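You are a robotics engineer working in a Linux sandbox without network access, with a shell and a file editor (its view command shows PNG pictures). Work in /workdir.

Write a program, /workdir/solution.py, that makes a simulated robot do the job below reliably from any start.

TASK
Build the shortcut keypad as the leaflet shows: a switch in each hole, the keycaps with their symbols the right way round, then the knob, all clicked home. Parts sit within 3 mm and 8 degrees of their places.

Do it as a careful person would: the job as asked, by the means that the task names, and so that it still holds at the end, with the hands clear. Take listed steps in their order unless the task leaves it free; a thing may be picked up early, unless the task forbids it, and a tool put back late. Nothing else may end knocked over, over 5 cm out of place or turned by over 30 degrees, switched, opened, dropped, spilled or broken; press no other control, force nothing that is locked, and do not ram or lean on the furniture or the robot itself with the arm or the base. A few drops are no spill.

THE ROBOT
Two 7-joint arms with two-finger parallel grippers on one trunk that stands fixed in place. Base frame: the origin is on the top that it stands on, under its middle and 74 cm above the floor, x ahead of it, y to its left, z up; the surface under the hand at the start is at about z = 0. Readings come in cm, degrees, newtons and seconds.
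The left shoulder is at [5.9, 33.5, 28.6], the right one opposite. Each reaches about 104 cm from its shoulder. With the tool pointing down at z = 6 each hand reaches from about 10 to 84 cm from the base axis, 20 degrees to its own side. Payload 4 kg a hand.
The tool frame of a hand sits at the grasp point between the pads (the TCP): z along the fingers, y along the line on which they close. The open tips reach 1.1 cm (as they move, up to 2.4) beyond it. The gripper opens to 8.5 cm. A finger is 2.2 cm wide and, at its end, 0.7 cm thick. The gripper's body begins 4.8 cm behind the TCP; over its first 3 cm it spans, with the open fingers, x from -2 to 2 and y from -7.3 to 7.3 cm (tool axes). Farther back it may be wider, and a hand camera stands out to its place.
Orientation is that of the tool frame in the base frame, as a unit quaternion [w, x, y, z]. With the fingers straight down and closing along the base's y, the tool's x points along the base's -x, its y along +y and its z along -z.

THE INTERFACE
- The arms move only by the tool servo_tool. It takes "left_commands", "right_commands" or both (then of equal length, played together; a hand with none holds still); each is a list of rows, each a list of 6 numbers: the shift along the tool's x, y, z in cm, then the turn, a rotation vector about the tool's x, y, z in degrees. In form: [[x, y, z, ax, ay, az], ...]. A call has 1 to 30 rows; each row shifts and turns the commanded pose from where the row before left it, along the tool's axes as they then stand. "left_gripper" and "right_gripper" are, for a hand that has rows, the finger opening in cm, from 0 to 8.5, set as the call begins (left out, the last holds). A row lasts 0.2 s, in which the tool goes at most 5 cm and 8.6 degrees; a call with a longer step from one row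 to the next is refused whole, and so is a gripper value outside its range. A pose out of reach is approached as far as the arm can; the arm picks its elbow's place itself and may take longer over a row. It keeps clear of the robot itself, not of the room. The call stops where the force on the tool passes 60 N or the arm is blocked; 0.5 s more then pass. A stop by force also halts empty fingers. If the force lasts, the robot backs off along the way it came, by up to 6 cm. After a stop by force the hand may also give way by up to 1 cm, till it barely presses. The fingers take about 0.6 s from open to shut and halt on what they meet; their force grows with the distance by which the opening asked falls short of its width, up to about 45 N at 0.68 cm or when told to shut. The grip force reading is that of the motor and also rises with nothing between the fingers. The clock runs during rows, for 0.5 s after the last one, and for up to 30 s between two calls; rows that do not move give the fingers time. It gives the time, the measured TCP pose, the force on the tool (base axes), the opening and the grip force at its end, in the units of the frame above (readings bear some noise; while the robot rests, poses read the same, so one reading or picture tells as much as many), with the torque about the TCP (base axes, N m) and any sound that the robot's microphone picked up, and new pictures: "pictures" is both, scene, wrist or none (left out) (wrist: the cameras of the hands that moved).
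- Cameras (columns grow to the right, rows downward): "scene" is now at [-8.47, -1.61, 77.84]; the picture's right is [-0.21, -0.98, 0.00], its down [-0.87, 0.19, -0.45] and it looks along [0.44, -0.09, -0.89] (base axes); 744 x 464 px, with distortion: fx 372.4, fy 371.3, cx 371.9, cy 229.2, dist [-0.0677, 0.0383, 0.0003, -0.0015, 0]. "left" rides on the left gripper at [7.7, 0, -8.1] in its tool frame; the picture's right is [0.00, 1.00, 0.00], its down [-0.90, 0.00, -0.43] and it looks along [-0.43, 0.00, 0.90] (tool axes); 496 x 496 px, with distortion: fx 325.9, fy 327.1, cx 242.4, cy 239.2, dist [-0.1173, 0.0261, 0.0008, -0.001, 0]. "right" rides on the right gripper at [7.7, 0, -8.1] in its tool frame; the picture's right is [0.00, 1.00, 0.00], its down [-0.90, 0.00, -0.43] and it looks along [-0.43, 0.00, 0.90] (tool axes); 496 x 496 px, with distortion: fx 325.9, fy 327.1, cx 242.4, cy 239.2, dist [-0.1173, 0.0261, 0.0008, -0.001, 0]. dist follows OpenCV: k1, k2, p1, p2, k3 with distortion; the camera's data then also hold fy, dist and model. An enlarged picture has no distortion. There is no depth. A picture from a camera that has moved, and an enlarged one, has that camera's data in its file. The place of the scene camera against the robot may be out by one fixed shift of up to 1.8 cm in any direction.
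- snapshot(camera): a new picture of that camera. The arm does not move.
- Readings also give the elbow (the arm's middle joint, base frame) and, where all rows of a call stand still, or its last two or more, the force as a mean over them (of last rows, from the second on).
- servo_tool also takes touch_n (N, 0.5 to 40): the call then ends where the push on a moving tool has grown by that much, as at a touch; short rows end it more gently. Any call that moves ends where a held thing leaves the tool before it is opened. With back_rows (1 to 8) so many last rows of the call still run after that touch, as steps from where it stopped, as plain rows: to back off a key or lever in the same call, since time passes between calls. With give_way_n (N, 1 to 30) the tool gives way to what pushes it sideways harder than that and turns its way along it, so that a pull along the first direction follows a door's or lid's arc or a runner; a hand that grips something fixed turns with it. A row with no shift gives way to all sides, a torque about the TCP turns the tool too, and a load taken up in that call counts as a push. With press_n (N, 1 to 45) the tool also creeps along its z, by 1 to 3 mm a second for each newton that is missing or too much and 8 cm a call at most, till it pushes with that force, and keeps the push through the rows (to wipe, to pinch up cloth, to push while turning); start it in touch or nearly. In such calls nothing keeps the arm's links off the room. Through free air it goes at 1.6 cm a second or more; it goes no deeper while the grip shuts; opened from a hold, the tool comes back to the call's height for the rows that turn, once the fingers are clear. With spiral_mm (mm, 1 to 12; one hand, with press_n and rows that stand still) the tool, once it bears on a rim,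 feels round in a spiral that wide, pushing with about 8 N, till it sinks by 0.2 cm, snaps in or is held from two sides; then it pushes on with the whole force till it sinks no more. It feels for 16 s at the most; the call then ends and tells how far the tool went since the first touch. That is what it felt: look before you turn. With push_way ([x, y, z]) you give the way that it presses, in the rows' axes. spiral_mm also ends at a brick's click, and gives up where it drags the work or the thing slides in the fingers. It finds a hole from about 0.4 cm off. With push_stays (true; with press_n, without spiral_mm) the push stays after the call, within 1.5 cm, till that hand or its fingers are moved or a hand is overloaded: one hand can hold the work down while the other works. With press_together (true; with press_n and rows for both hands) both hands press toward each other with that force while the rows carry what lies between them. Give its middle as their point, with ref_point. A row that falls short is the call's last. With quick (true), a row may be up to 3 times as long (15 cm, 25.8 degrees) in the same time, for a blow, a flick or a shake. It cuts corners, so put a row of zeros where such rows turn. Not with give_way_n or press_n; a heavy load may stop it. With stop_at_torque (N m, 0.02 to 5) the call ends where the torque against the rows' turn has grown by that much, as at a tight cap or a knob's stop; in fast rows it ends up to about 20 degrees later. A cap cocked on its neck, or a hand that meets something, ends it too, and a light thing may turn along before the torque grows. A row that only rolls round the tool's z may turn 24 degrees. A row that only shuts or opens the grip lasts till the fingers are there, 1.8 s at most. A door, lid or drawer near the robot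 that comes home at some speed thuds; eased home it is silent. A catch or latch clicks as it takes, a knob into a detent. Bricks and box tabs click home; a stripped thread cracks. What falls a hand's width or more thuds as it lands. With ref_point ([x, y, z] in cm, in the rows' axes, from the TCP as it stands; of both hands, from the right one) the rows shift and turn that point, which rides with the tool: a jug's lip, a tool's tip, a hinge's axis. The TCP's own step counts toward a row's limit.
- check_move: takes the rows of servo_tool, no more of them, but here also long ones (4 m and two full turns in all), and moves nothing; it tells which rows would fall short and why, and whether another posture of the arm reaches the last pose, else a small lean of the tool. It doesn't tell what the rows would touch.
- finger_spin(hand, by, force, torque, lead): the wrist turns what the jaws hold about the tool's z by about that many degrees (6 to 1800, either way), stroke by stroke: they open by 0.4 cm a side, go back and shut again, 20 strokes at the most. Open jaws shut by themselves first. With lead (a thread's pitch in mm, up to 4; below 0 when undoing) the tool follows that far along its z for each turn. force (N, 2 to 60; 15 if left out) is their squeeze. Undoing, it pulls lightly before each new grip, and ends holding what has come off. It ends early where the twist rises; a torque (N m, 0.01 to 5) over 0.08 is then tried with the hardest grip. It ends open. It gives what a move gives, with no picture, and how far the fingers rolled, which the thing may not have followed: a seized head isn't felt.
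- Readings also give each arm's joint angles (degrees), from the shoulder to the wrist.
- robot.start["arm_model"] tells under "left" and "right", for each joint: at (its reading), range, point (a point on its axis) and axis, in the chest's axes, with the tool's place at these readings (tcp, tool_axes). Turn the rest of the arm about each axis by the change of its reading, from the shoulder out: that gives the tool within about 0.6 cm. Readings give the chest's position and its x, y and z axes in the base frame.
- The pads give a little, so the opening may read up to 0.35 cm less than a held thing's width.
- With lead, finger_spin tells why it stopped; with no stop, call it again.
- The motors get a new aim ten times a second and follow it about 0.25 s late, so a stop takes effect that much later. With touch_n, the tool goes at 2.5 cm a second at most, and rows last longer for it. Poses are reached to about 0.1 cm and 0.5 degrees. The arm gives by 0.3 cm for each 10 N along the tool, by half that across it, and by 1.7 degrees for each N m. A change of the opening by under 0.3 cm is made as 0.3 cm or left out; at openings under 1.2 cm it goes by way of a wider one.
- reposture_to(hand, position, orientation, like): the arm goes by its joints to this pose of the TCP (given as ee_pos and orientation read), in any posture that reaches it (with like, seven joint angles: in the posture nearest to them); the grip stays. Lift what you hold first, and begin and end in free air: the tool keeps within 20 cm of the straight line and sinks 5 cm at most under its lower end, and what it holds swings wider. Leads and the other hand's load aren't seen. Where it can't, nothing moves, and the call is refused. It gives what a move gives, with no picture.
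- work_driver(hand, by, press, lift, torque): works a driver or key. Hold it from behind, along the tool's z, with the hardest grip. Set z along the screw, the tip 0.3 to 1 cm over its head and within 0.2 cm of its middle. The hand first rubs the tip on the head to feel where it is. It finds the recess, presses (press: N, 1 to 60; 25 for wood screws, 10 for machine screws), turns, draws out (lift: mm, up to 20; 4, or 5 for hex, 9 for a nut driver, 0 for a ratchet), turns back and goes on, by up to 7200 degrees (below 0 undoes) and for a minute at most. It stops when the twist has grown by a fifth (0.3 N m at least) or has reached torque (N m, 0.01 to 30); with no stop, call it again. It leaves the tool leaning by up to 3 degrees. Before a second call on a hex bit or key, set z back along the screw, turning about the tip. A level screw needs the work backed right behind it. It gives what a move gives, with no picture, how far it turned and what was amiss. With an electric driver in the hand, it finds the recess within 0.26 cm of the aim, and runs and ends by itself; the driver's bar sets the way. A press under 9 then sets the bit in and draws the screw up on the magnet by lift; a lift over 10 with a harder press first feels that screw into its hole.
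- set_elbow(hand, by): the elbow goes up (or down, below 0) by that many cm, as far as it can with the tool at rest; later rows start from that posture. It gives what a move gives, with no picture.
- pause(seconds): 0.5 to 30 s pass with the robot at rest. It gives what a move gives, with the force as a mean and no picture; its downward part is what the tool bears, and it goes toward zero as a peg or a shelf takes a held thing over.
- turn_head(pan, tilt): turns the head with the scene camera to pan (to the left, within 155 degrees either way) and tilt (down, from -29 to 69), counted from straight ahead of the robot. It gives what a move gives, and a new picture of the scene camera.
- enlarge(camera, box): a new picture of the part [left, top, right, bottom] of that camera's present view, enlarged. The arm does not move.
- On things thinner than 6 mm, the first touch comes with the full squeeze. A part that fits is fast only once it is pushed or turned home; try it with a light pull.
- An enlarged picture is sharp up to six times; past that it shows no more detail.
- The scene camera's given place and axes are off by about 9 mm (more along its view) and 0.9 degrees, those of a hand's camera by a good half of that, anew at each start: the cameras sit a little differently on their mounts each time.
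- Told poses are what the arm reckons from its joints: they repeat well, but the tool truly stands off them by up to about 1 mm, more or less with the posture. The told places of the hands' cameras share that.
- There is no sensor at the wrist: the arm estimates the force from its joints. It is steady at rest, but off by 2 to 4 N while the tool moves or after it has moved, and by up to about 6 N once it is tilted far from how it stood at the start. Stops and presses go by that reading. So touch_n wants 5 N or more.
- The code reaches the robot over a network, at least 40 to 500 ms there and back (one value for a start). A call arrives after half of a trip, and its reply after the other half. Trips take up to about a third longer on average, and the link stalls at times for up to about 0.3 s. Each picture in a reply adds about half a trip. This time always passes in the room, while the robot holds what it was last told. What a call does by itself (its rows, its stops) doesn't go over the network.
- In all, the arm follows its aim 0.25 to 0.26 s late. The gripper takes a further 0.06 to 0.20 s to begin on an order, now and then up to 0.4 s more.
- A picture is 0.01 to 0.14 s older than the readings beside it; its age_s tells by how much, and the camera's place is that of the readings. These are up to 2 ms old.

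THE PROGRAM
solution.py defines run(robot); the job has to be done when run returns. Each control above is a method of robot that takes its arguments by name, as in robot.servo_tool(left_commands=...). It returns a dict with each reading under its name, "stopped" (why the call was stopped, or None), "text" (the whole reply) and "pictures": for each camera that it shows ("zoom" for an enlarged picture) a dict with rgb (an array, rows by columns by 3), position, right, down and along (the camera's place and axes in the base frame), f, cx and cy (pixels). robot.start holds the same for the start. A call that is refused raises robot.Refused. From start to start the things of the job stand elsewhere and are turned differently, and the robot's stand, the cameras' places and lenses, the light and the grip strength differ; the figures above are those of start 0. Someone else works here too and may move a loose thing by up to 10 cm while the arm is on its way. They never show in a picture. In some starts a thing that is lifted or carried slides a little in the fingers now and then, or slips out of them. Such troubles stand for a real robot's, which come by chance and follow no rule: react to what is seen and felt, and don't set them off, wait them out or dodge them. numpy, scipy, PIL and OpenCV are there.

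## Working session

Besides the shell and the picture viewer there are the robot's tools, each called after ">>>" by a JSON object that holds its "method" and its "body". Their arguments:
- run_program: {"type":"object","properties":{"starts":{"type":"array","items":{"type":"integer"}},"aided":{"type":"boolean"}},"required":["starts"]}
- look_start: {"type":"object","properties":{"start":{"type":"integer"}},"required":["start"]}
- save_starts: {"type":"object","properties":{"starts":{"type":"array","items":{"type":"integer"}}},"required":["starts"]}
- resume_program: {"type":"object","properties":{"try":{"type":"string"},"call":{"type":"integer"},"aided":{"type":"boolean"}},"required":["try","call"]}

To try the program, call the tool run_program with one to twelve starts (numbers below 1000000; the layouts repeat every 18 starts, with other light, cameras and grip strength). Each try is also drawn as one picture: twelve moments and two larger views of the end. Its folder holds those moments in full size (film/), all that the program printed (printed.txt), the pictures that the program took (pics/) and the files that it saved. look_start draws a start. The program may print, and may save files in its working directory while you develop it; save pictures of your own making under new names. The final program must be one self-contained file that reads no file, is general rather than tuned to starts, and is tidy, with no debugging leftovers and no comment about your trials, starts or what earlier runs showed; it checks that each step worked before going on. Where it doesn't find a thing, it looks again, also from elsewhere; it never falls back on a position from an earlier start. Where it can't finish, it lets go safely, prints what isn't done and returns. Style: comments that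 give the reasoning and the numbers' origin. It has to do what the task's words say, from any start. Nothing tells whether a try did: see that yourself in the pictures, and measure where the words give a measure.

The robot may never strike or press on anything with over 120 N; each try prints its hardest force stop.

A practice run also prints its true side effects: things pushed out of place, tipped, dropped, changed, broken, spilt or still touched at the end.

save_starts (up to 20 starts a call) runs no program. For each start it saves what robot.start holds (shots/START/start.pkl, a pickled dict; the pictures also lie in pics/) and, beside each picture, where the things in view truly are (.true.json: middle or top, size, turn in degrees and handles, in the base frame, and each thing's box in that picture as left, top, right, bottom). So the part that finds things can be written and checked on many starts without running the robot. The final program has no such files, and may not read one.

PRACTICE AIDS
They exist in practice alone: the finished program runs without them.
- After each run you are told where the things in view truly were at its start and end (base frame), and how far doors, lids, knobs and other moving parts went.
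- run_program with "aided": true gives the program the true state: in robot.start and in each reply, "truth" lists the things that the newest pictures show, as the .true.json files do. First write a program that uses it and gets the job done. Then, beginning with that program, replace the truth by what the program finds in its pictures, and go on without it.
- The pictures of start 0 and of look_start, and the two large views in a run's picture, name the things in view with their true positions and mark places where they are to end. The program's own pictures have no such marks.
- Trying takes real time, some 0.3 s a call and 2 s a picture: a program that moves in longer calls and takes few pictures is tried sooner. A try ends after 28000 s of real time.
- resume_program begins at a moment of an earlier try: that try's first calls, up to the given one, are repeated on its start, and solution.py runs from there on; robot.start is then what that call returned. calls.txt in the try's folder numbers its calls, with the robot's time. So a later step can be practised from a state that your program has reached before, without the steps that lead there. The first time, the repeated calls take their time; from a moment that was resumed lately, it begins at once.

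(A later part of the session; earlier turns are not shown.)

View /workdir/tmp/sc0.png

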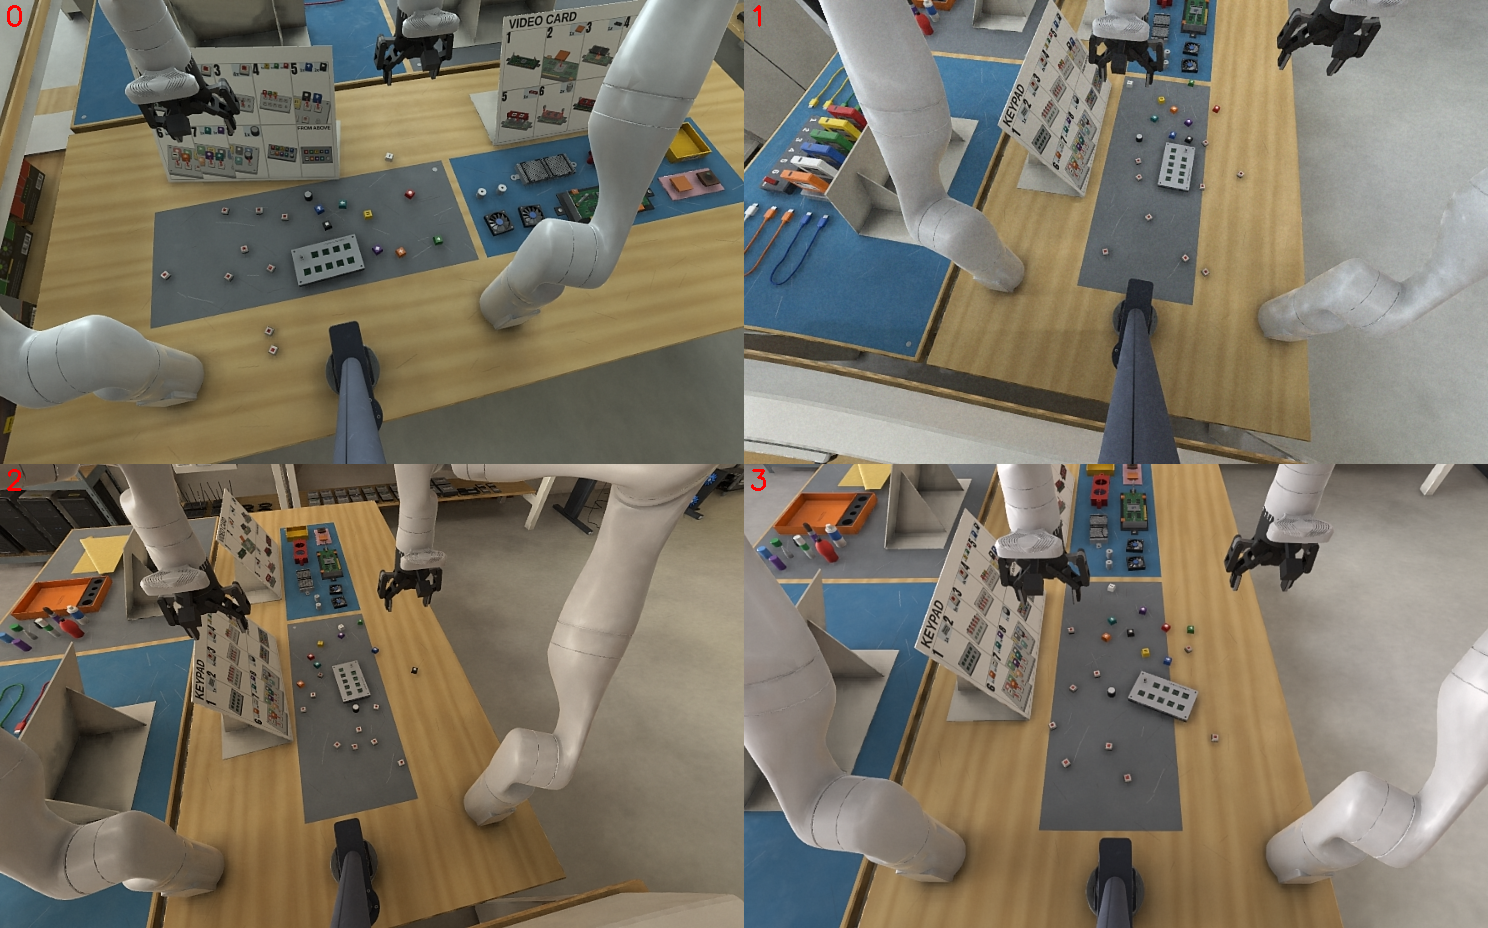

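View /workdir/tmp/sc1.png

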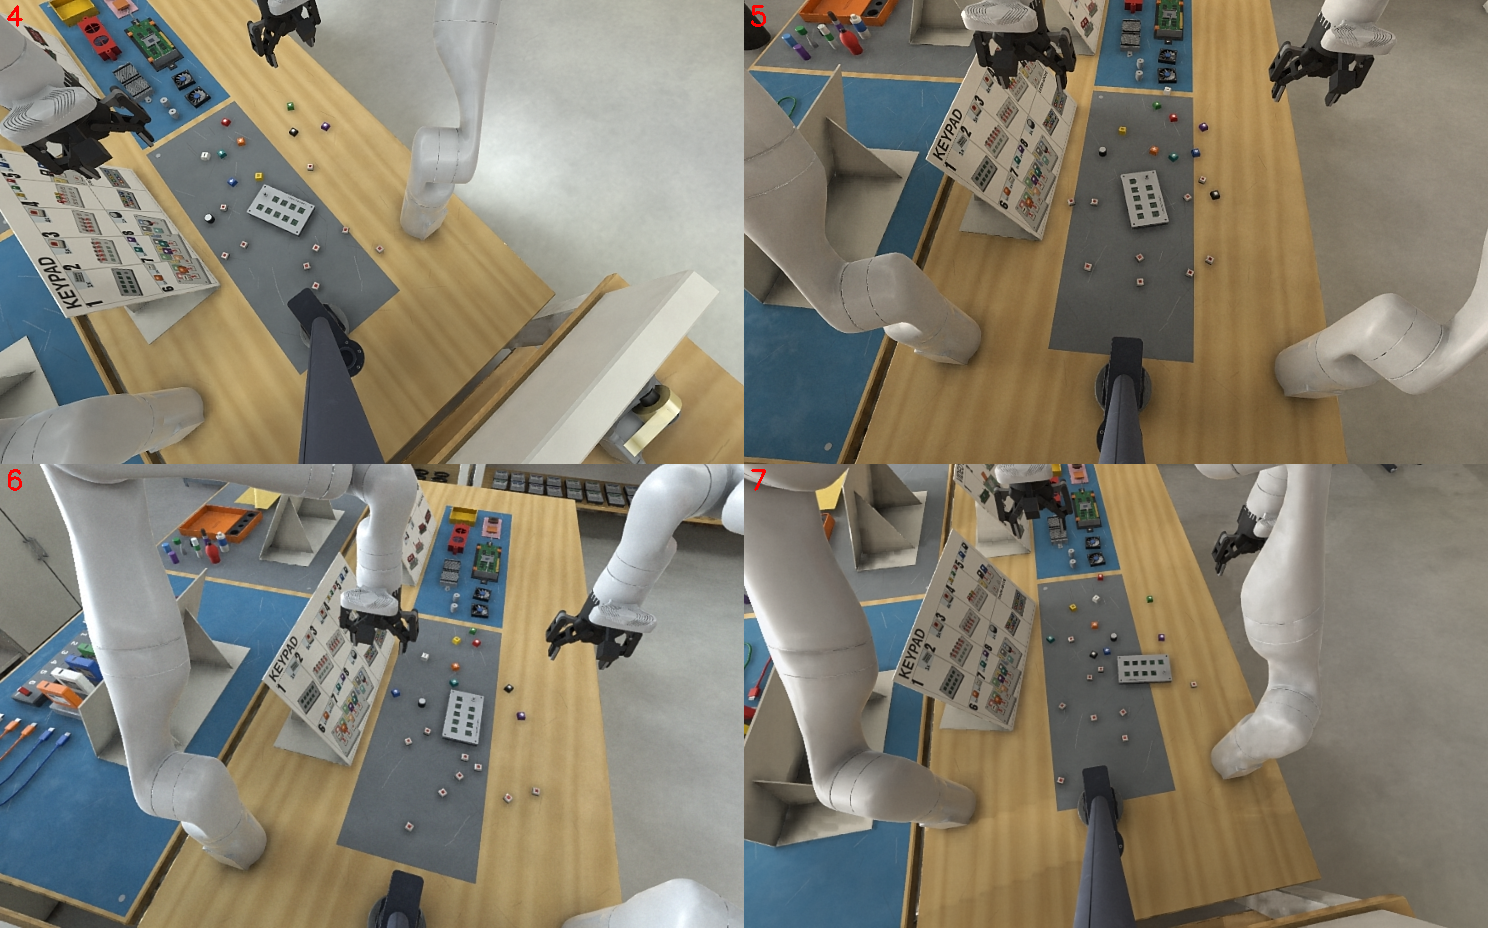

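View /workdir/tmp/sc2.png

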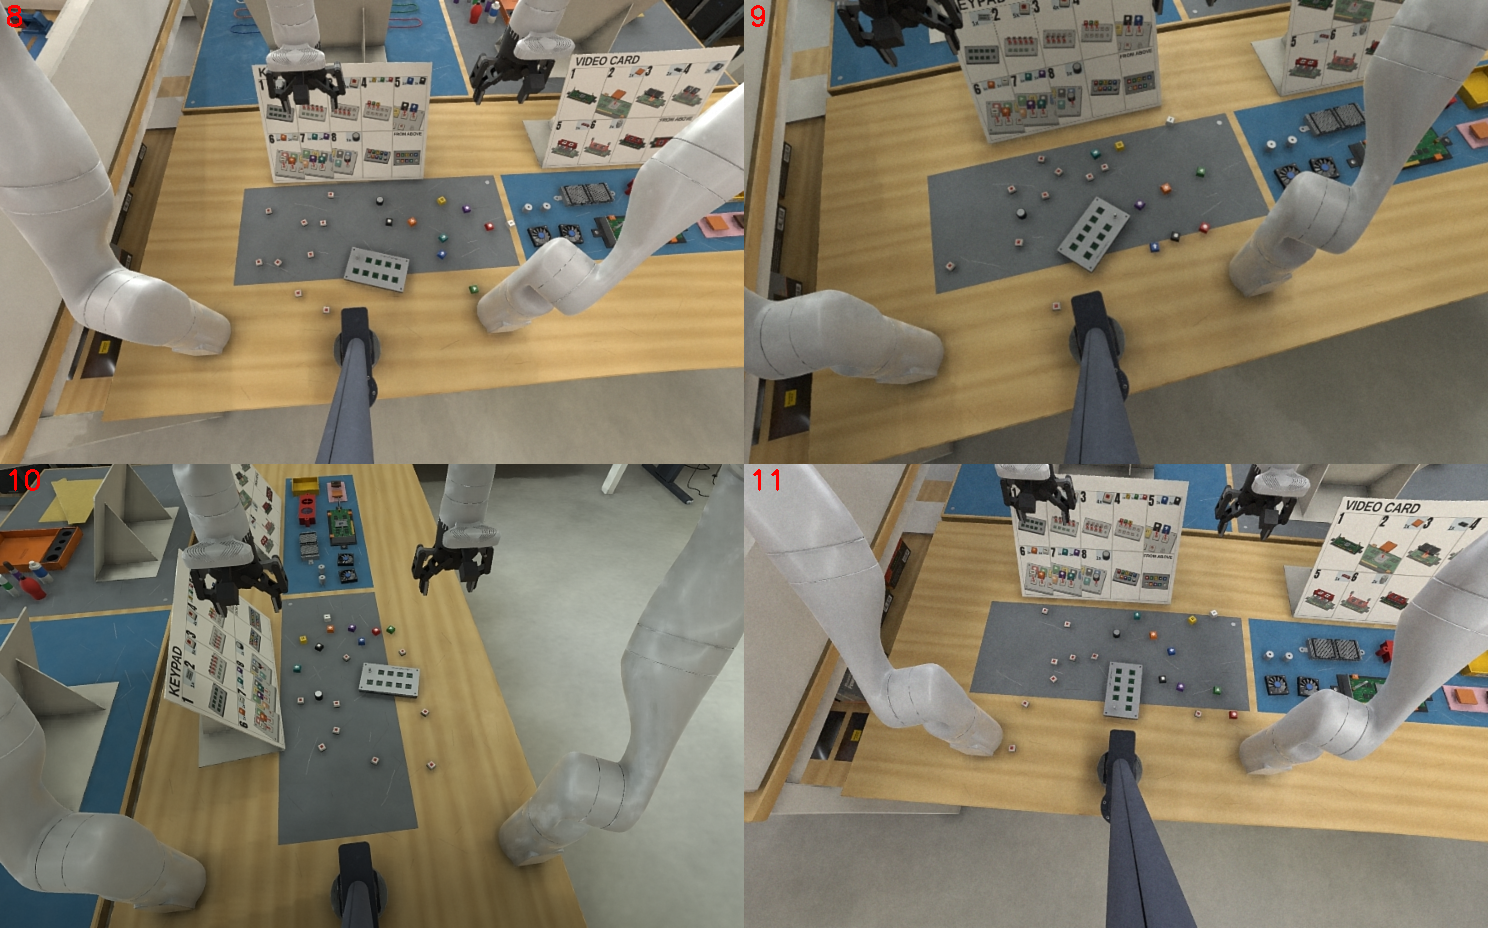

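View /workdir/tmp/sc3.png

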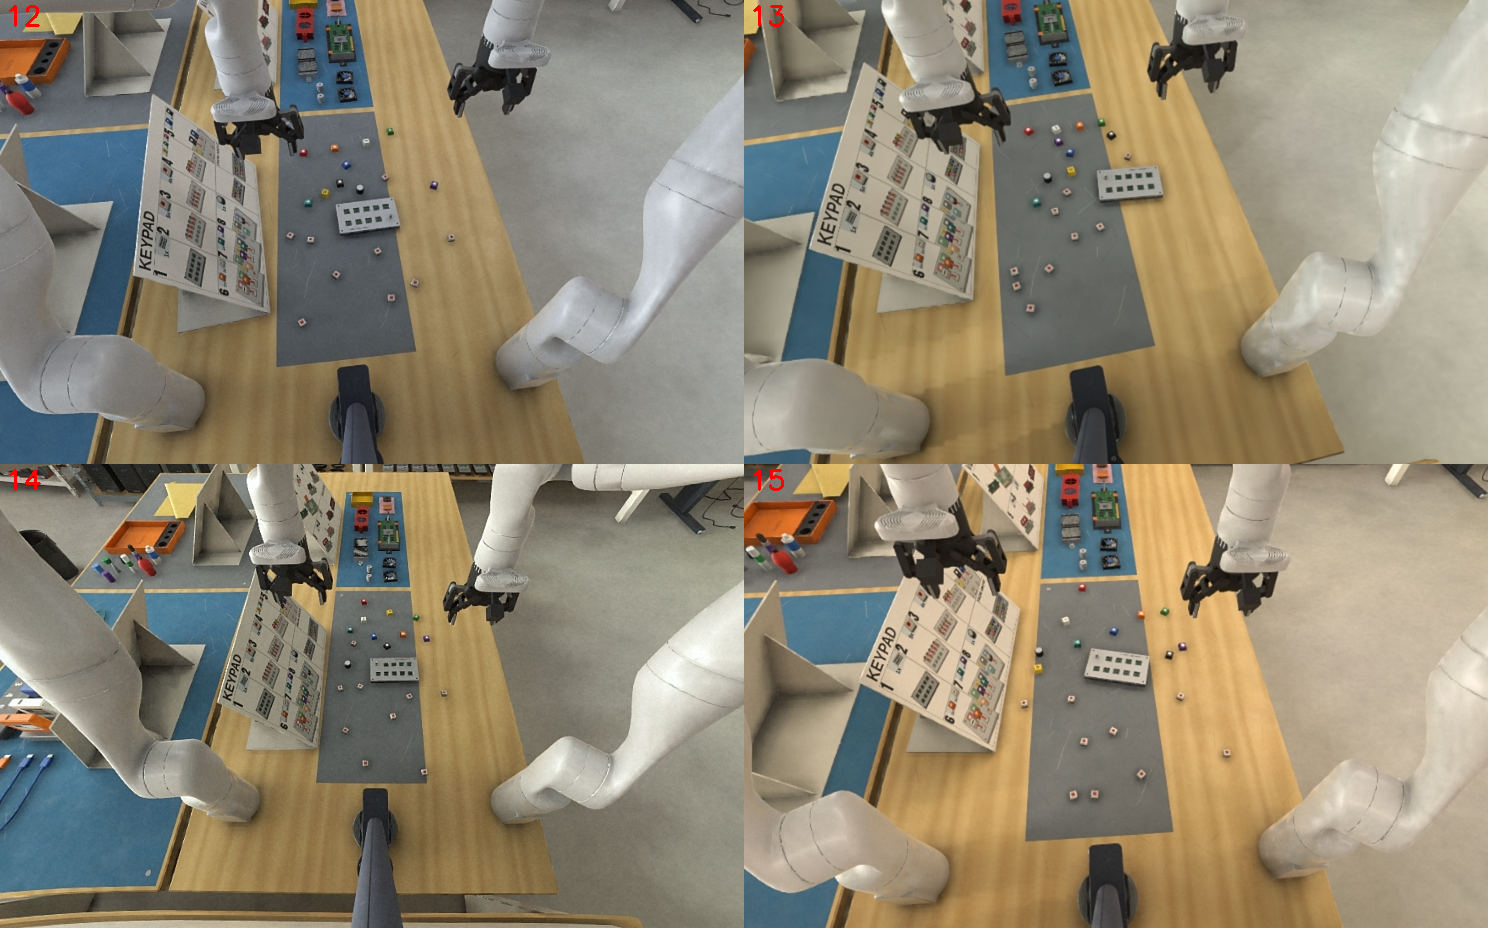

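```bash
cd /workdir; mkdir -p dev; cat > dev/base.py <<'EOF'
import numpy as np, cv2, pickle, time
from scipy.spatial.transform import Rotation as Rot

def quat_R(q):
    return Rot.from_quat([q[1], q[2], q[3], q[0]]).as_matrix()
def R_quat(R):
    x,y,z,w=Rot.from_matrix(R).as_quat(); return [w,x,y,z]
def Rz(deg): return Rot.from_euler('z',deg,degrees=True).as_matrix()
DOWN=np.diag([-1.0,1.0,-1.0])
def down(yaw, pitch=0.0):
    return Rz(yaw)@DOWN@Rot.from_euler('y',pitch,degrees=True).as_matrix()

class Bot:
    def __init__(s,robot):
        s.r=robot; s.last=dict(robot.start); s.n=0; s.log=[]
    def upd(s,r):
        s.last.update(r); return r
    def pose(s,h):
        return np.array(s.last[h+'_ee_pos'],float), quat_R(s.last[h+'_orientation'])
    def rows(s,h,p,R,step=4.5,turn=8.0,frm=None):
        p0,R0=frm or s.pose(h)
        p=np.array(p,float)
        rv=Rot.from_matrix(R0.T@R).as_rotvec()
        n=int(max(1,np.ceil(np.linalg.norm(p-p0)/step),np.ceil(np.degrees(np.linalg.norm(rv))/turn)))
        rows=[];Rc=R0
        dR=Rot.from_rotvec(rv/n).as_matrix()
        for i in range(n):
            rows.append([*(Rc.T@(p-p0)/n),*np.degrees(rv/n)]); Rc=Rc@dR
        return [[float(v) for v in r] for r in rows]
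    def move(s,h,p,R,grip=None,step=4.5,turn=8.0,hold=0,**kw):
        rows=s.rows(h,p,R,step,turn)+[[0.0]*6]*hold
        r=None
        for i in range(0,len(rows),30):
            a={h+'_commands':rows[i:i+30]}
            if grip is not None: a[h+'_gripper']=grip
            r=s.upd(s.r.servo_tool(**a,**kw))
            if r['stopped']: print('STOP',r['stopped']); break
        return r
    def save(s,name,r):
        pickle.dump(r,open(name+'.pkl','wb'))
    def zoom(s,cam,box,name):
        r=s.r.enlarge(camera=cam,box=[int(b) for b in box])
        s.save(name,r)
        cv2.imwrite(name+'.png',r['pictures']['zoom']['rgb'][:,:,::-1])
        return r
    def snap(s,cam,name):
        r=s.r.snapshot(camera=cam)
        s.save(name,r)
        cv2.imwrite(name+'.png',r['pictures'][cam]['rgb'][:,:,::-1])
        return r
def project(pic,P):
    P=np.atleast_2d(P)-pic['position']
    x=P@pic['right']/(P@pic['along']); y=P@pic['down']/(P@pic['along'])
    d=pic.get('dist')
    if d is not None:
        k1,k2,p1,p2,k3=d; r2=x*x+y*y; k=1+k1*r2+k2*r2*r2+k3*r2**3
        x,y=x*k+2*p1*x*y+p2*(r2+2*x*x), y*k+p1*(r2+2*y*y)+2*p2*x*y
    return np.c_[pic['f']*x+pic['cx'],pic.get('fy',pic['f'])*y+pic['cy']]
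EOF
cat dev/base.py > solution.py; cat >> solution.py <<'EOF'
def run(robot):
    b=Bot(robot)
    print(robot.start.get('truth'))
    r=b.move('left',[30,35,30],down(0)); print(r['text'])
    r=b.snap('scene','a_scene')
    r=b.zoom('scene',[120,40,345,190],'a_leaf'); print(r['text']); print({k:(v.shape if k=='rgb' else v) for k,v in r['pictures']['zoom'].items()})
    b.zoom('scene',[280,220,380,300],'a_pad')
    b.zoom('scene',[240,110,345,190],'a_leaf2')
    b.zoom('scene',[160,110,265,190],'a_leaf3')
    b.zoom('scene',[200,50,340,130],'a_leaf4')
    b.zoom('scene',[125,45,265,125],'a_leaf5')
    r=b.move('right',[25,0,12],down(0)); print(r['text'])
    r=b.snap('right','b_right')
    u=project(r['pictures']['right'],[23.8,0.8,2])[0]
    r=b.zoom('right',[u[0]-160,u[1]-120,u[0]+160,u[1]+120],'b_pad'); print({k:(v.shape if k=='rgb' else v) for k,v in r['pictures']['zoom'].items()})
    u=project(r['pictures']['zoom'],[23.8,0.8,2])[0]
    r=b.move('right',[24.6,13.2,6],down(0))
    r=b.snap('right','c_right')
    u=project(r['pictures']['right'],[24.6,13.2,0.8])[0]
    b.zoom('right',[u[0]-45,u[1]-45,u[0]+45,u[1]+45],'c_sw')
    r=b.move('right',[33,0,8],down(0))
    r=b.snap('right','d_right')
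    u=project(r['pictures']['right'],[36,0,0.8])[0]
    b.zoom('right',[u[0]-130,u[1]-130,u[0]+130,u[1]+130],'d_caps')
    print(r.get('truth'))
EOF
```

```text
(no output)
```

>>> {"method": "run_program", "body": {"starts": [0], "aided": true}}

```text
start 0: the program ran to its end; ended at 11 s after 17 calls; force stops 0; side effects: none; picture: runs/002_start0/film.png
truly, at the start (base frame, cm): shortcut keypad middle [23.8, 0.8, 1.5], turned 93.0 degrees; key mechanism middle [24.6, 13.2, 0.8], turned -131.0 degrees; key mechanism middle [41.3, 22.2, 0.8], turned -110.0 degrees; key mechanism middle [36.6, 8.7, 0.8], turned -99.0 degrees; key mechanism middle [30.4, 18.4, 0.8], turned 95.0 degrees; key mechanism middle [7.3, 14.6, 0.8], turned 55.0 degrees; key mechanism middle [24.6, 22.3, 0.8], turned 50.0 degrees; key mechanism middle [11.2, 15.0, 0.8], turned -124.0 degrees; key mechanism middle [39.6, 14.4, 0.8], turned -4.0 degrees; key mechanism middle [27.9, 35.8, 0.8], turned -140.0 degrees; red keycap middle [36.6, -21.2, 0.6], turned -140.0 degrees; green keycap middle [23.4, -24.2, 0.6], turned 91.0 degrees; yellow keycap middle [33.1, -10.2, 0.6], turned 1.0 degrees; black keycap middle [32.5, -0.5, 0.6], turned -78.0 degrees; blue keycap middle [37.0, 0.6, 0.6], turned -71.0 degrees; white keycap middle [48.2, -19.1, 0.6], turned 148.0 degrees
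truly, at the end (base frame, cm): shortcut keypad middle [23.8, 0.8, 1.5], turned 93.0 degrees; key mechanism middle [24.6, 13.2, 0.8], turned -131.0 degrees; key mechanism middle [41.3, 22.2, 0.8], turned -110.0 degrees; key mechanism middle [36.6, 8.7, 0.8], turned -99.0 degrees; key mechanism middle [30.4, 18.4, 0.8], turned 95.0 degrees; key mechanism middle [7.3, 14.6, 0.8], turned 55.0 degrees; key mechanism middle [24.6, 22.3, 0.8], turned 50.0 degrees; key mechanism middle [11.2, 15.0, 0.8], turned -124.0 degrees; key mechanism middle [39.6, 14.4, 0.8], turned -4.0 degrees; key mechanism middle [27.9, 35.8, 0.8], turned -140.0 degrees; red keycap middle [36.6, -21.2, 0.6], turned -140.0 degrees; green keycap middle [23.4, -24.2, 0.6], turned 91.0 degrees; yellow keycap middle [33.1, -10.2, 0.6], turned 1.0 degrees; black keycap middle [32.5, -0.5, 0.6], turned -78.0 degrees; blue keycap middle [37.0, 0.6, 0.6], turned -71.0 degrees; white keycap middle [48.2, -19.1, 0.6], turned 148.0 degrees
position: [0.0, -0.01, 28.56]
chest axes: [[1.0, 0.0, 0.0], [0.0, 1.0, 0.0], [0.0, 0.0, 1.0]]
head pan, tilt: [-12.0, 63.1]
{'position': array([17.16, -0.05, 20.18]), 'right': array([-1.2e-03,  1.0e+00,  4.0e-04]), 'down': array([9.030e-01, 9.000e-04, 4.297e-01]), 'along': array([ 4.297e-01,  9.000e-04, -9.030e-01]), 'f': 477.4, 'cx': 225.0, 'cy': 299.4, 'age_s': 0.092, 'rgb': (496, 496, 3)}
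[{'name': 'shortcut keypad', 'centre': [23.8, 0.8, 1.5], 'size': [14.4, 8.4, 2.9], 'yaw': 93.0, 'tilt': 0, 'foot_top_z': [0.0, 2.9]}, {'name': 'key mechanism', 'centre': [24.6, 13.2, 0.8], 'size': [1.6, 1.6, 1.5], 'yaw': -131.0, 'tilt': 0, 'foot_top_z': [0.0, 1.5]}, {'name': 'key mechanism', 'centre': [41.3, 22.2, 0.8], 'size': [1.6, 1.6, 1.5], 'yaw': -110.0, 'tilt': 0, 'foot_top_z': [0.0, 1.5]}, {'name': 'key mechanism', 'centre': [36.6, 8.7, 0.8], 'size': [1.6, 1.6, 1.5], 'yaw': -99.0, 'tilt': 0, 'foot_top_z': [0.0, 1.5]}, {'name': 'key mechanism', 'centre': [30.4, 18.4, 0.8], 'size': [1.6, 1.6, 1.5], 'yaw': 95.0, 'tilt': 0, 'foot_top_z': [0.0, 1.5]}, {'name': 'key mechanism', 'centre': [7.3, 14.6, 0.8], 'size': [1.6, 1.6, 1.5], 'yaw': 55.0, 'tilt': 0, 'foot_top_z': [0.0, 1.5]}, {'name': 'key mechanism', 'centre': [24.6, 22.3, 0.8], 'size': [1.6, 1.6, 1.5], 'yaw': 50.0, 'tilt': 0, 'foot_top_z': [0.0, 1.5]}, {'name': 'key mechanism', 'centre': [11.2, 15.0, 0.8], 'size': [1.6, 1.6, 1.5], 'yaw': -124.0, 'tilt': 0, 'foot_top_z': [0.0, 1.5]}, {'name': 'key mechanism', 'centre': [39.6, 14.4, 0.8], 'size': [1.6, 1.6, 1.5], 'yaw': -4.0, 'tilt': 0, 'foot_top_z': [0.0, 1.5]}, {'name': 'key mechanism', 'centre': [27.9, 35.8, 0.8], 'size': [1.6, 1.6, 1.5], 'yaw': -140.0, 'tilt': 0, 'foot_top_z': [0.0, 1.5]}, {'name': 'red keycap', 'centre': [36.6, -21.2, 0.6], 'size': [1.8, 1.8, 1.2], 'yaw': -140.0, 'tilt': 0, 'foot_top_z': [0.0, 1.3]}, {'name': 'green keycap', 'centre': [23.4, -24.2, 0.6], 'size': [1.8, 1.8, 1.2], 'yaw': 91.0, 'tilt': 0, 'foot_top_z': [0.0, 1.3]}, {'name': 'yellow keycap', 'centre': [33.1, -10.2, 0.6], 'size': [1.8, 1.8, 1.2], 'yaw': 1.0, 'tilt': 0, 'foot_top_z': [0.0, 1.3]}, {'name': 'black keycap', 'centre': [32.5, -0.5, 0.6], 'size': [1.8, 1.8, 1.2], 'yaw': -78.0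, 'tilt': 0, 'foot_top_z': [0.0, 1.3]}, {'name': 'blue keycap', 'centre': [37.0, 0.6, 0.6], 'size': [1.8, 1.8, 1.2], 'yaw': -71.0, 'tilt': 0, 'foot_top_z': [0.0, 1.3]}, {'name': 'white keycap', 'centre': [48.2, -19.1, 0.6], 'size': [1.8, 1.8, 1.2], 'yaw': 148.0, 'tilt': 0, 'foot_top_z': [0.0, 1.3]}]
```

```bash
cd /workdir; ls -R runs/002_start0 | head -70; cat runs/002_start0/calls.txt | cut -c1-200; head -c 2500 runs/002_start0/printed.txt | tail -c 800; ls runs
```

```text
runs/002_start0:
a_leaf.pkl
a_leaf.png
a_leaf2.pkl
a_leaf2.png
a_leaf3.pkl
a_leaf3.png
a_leaf4.pkl
a_leaf4.png
a_leaf5.pkl
a_leaf5.png
a_pad.pkl
a_pad.png
a_scene.pkl
a_scene.png
b_pad.pkl
b_pad.png
b_right.pkl
b_right.png
c_right.pkl
c_right.png
c_sw.pkl
c_sw.png
calls.txt
d_caps.pkl
d_caps.png
d_right.pkl
d_right.png
film
film.png
pics
printed.txt
solution.py

runs/002_start0/film:
00_0s.png
01_0s.png
02_3s.png
03_3s.png
04_3s.png
05_3s.png
06_9s.png
07_9s.png
08_9s.png
09_9s.png
10_11s.png
11_11s.png

runs/002_start0/pics:
000_left.json
000_left.png
000_right.json
000_right.png
000_scene.json
000_scene.png
002_scene.json
002_scene.png
003_zoom.json
003_zoom.png
004_zoom.json
004_zoom.png
005_zoom.json
005_zoom.png
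006_zoom.json
006_zoom.png
007_zoom.json
007_zoom.png
008_zoom.json
008_zoom.png
010_right.json
1 3.0 s servo_tool
2 3.1 s snapshot
3 3.3 s enlarge
4 3.6 s enlarge
5 3.8 s enlarge
6 4.0 s enlarge
7 4.2 s enlarge
8 4.5 s enlarge
9 6.9 s servo_tool
10 7.0 s snapshot
11 7.3 s enlarge
12 8.9 s servo_tool
13 9.1 s snapshot
14 9.3 s enlarge
15 10.8 s servo_tool
16 10.9 s snapshot
17 11.2 s enlarge
[0.0, 1.3]}, {'name': 'black keycap', 'centre': [32.5, -0.5, 0.6], 'size': [1.8, 1.8, 1.2], 'yaw': -78.0, 'tilt': 0, 'foot_top_z': [0.0, 1.3]}, {'name': 'blue keycap', 'centre': [37.0, 0.6, 0.6], 'size': [1.8, 1.8, 1.2], 'yaw': -71.0, 'tilt': 0, 'foot_top_z': [0.0, 1.3]}, {'name': 'white keycap', 'centre': [48.2, -19.1, 0.6], 'size': [1.8, 1.8, 1.2], 'yaw': 148.0, 'tilt': 0, 'foot_top_z': [0.0, 1.3]}]
t: 3.0
left_ee_pos: [30.0, 35.03, 29.95]
left_orientation: [0.004, 0.0, 1.0, -0.003]
left_force: [0.2, 0.5, -0.2]
left_wrist_torque: [0.04, -0.02, 0.14]
left_finger_gap: 8.51
left_grip_force: 0.0
left_joint angles: [-82.2, 36.7, -118.9, 114.2, 31.7, 85.7, 135.4]
left_elbow: [7.92, 57.59, 62.69]
right_ee_pos: [49.45, -22.55, 24.65]
right_orientation: [0.0, 0.0, 1.0, 0.0]
right_force: [0.2, 0.1002_start0
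```

View /workdir/runs/002_start0/a_leaf.png

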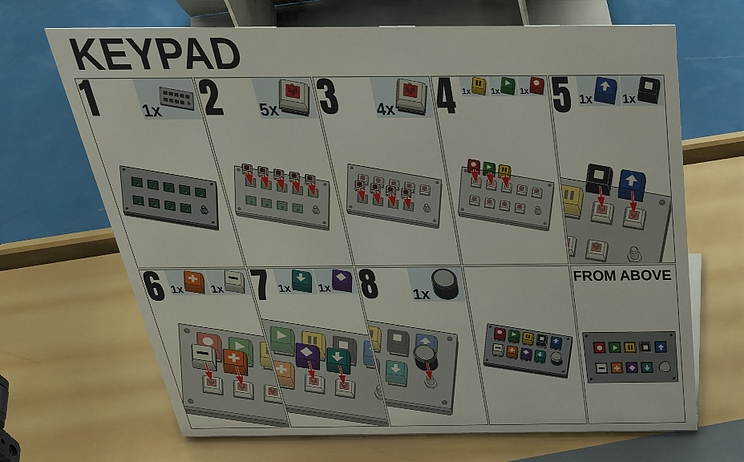

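View /workdir/runs/002_start0/a_leaf2.png

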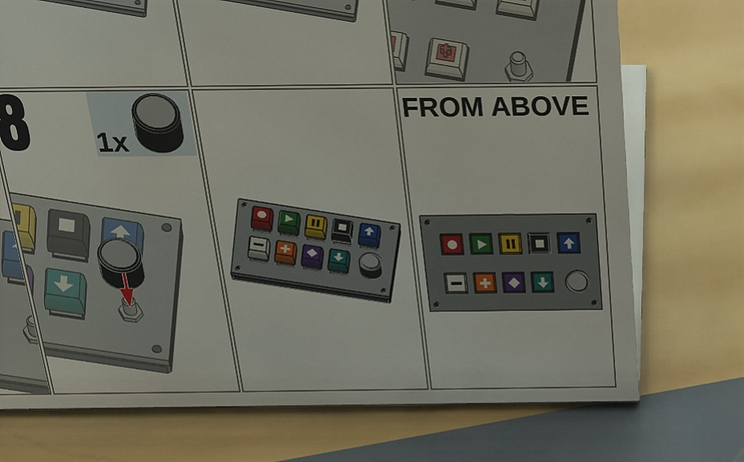

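```bash
cd /workdir/runs/002_start0; python3 -c "
import cv2,numpy as np
ims=[cv2.imread(n+'.png') for n in ['b_pad','c_right','c_sw','d_caps']]
print([i.shape for i in ims])
cv2.imwrite('/workdir/tmp/m.png',np.vstack([np.hstack(ims[:2]),np.hstack(ims[2:])]))"
```

```text
[(496, 496, 3), (496, 496, 3), (496, 496, 3), (496, 496, 3)]
```

View /workdir/tmp/m.png

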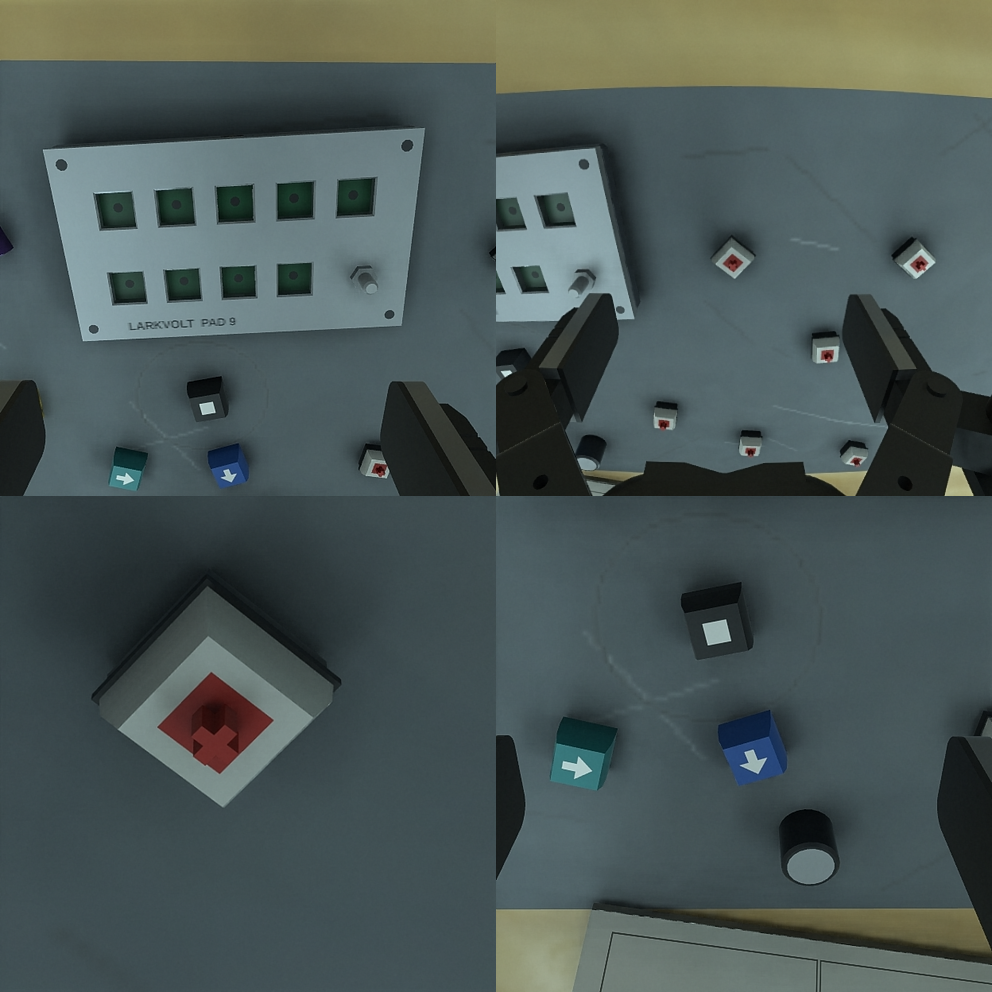

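```bash
cd /workdir; cat dev/base.py > solution.py; cat >> solution.py <<'EOF'
def run(robot):
    b=Bot(robot)
    for h in ('left','right'):
        p,R=b.pose(h); b.move(h,[p[0],p[1],42],R)
    r=b.move('left',[25,55,42],down(30)); print(r['text'])
    r=b.move('right',[25,-55,42],down(-30)); print(r['text'])
    r=b.upd(robot.turn_head(pan=0,tilt=58)); b.save('scene',r); cv2.imwrite('scene.png',r['pictures']['scene']['rgb'][:,:,::-1])
    pic=r['pictures']['scene']
    for name,P in (('leafA',[50,30,10]),('leafB',[55,15,8])):
        u=project(pic,P)[0]
        b.zoom('scene',[u[0]-150,max(0,u[1]-100),u[0]+150,max(0,u[1]-100)+187],name)
EOF
```

```text
(no output)
```

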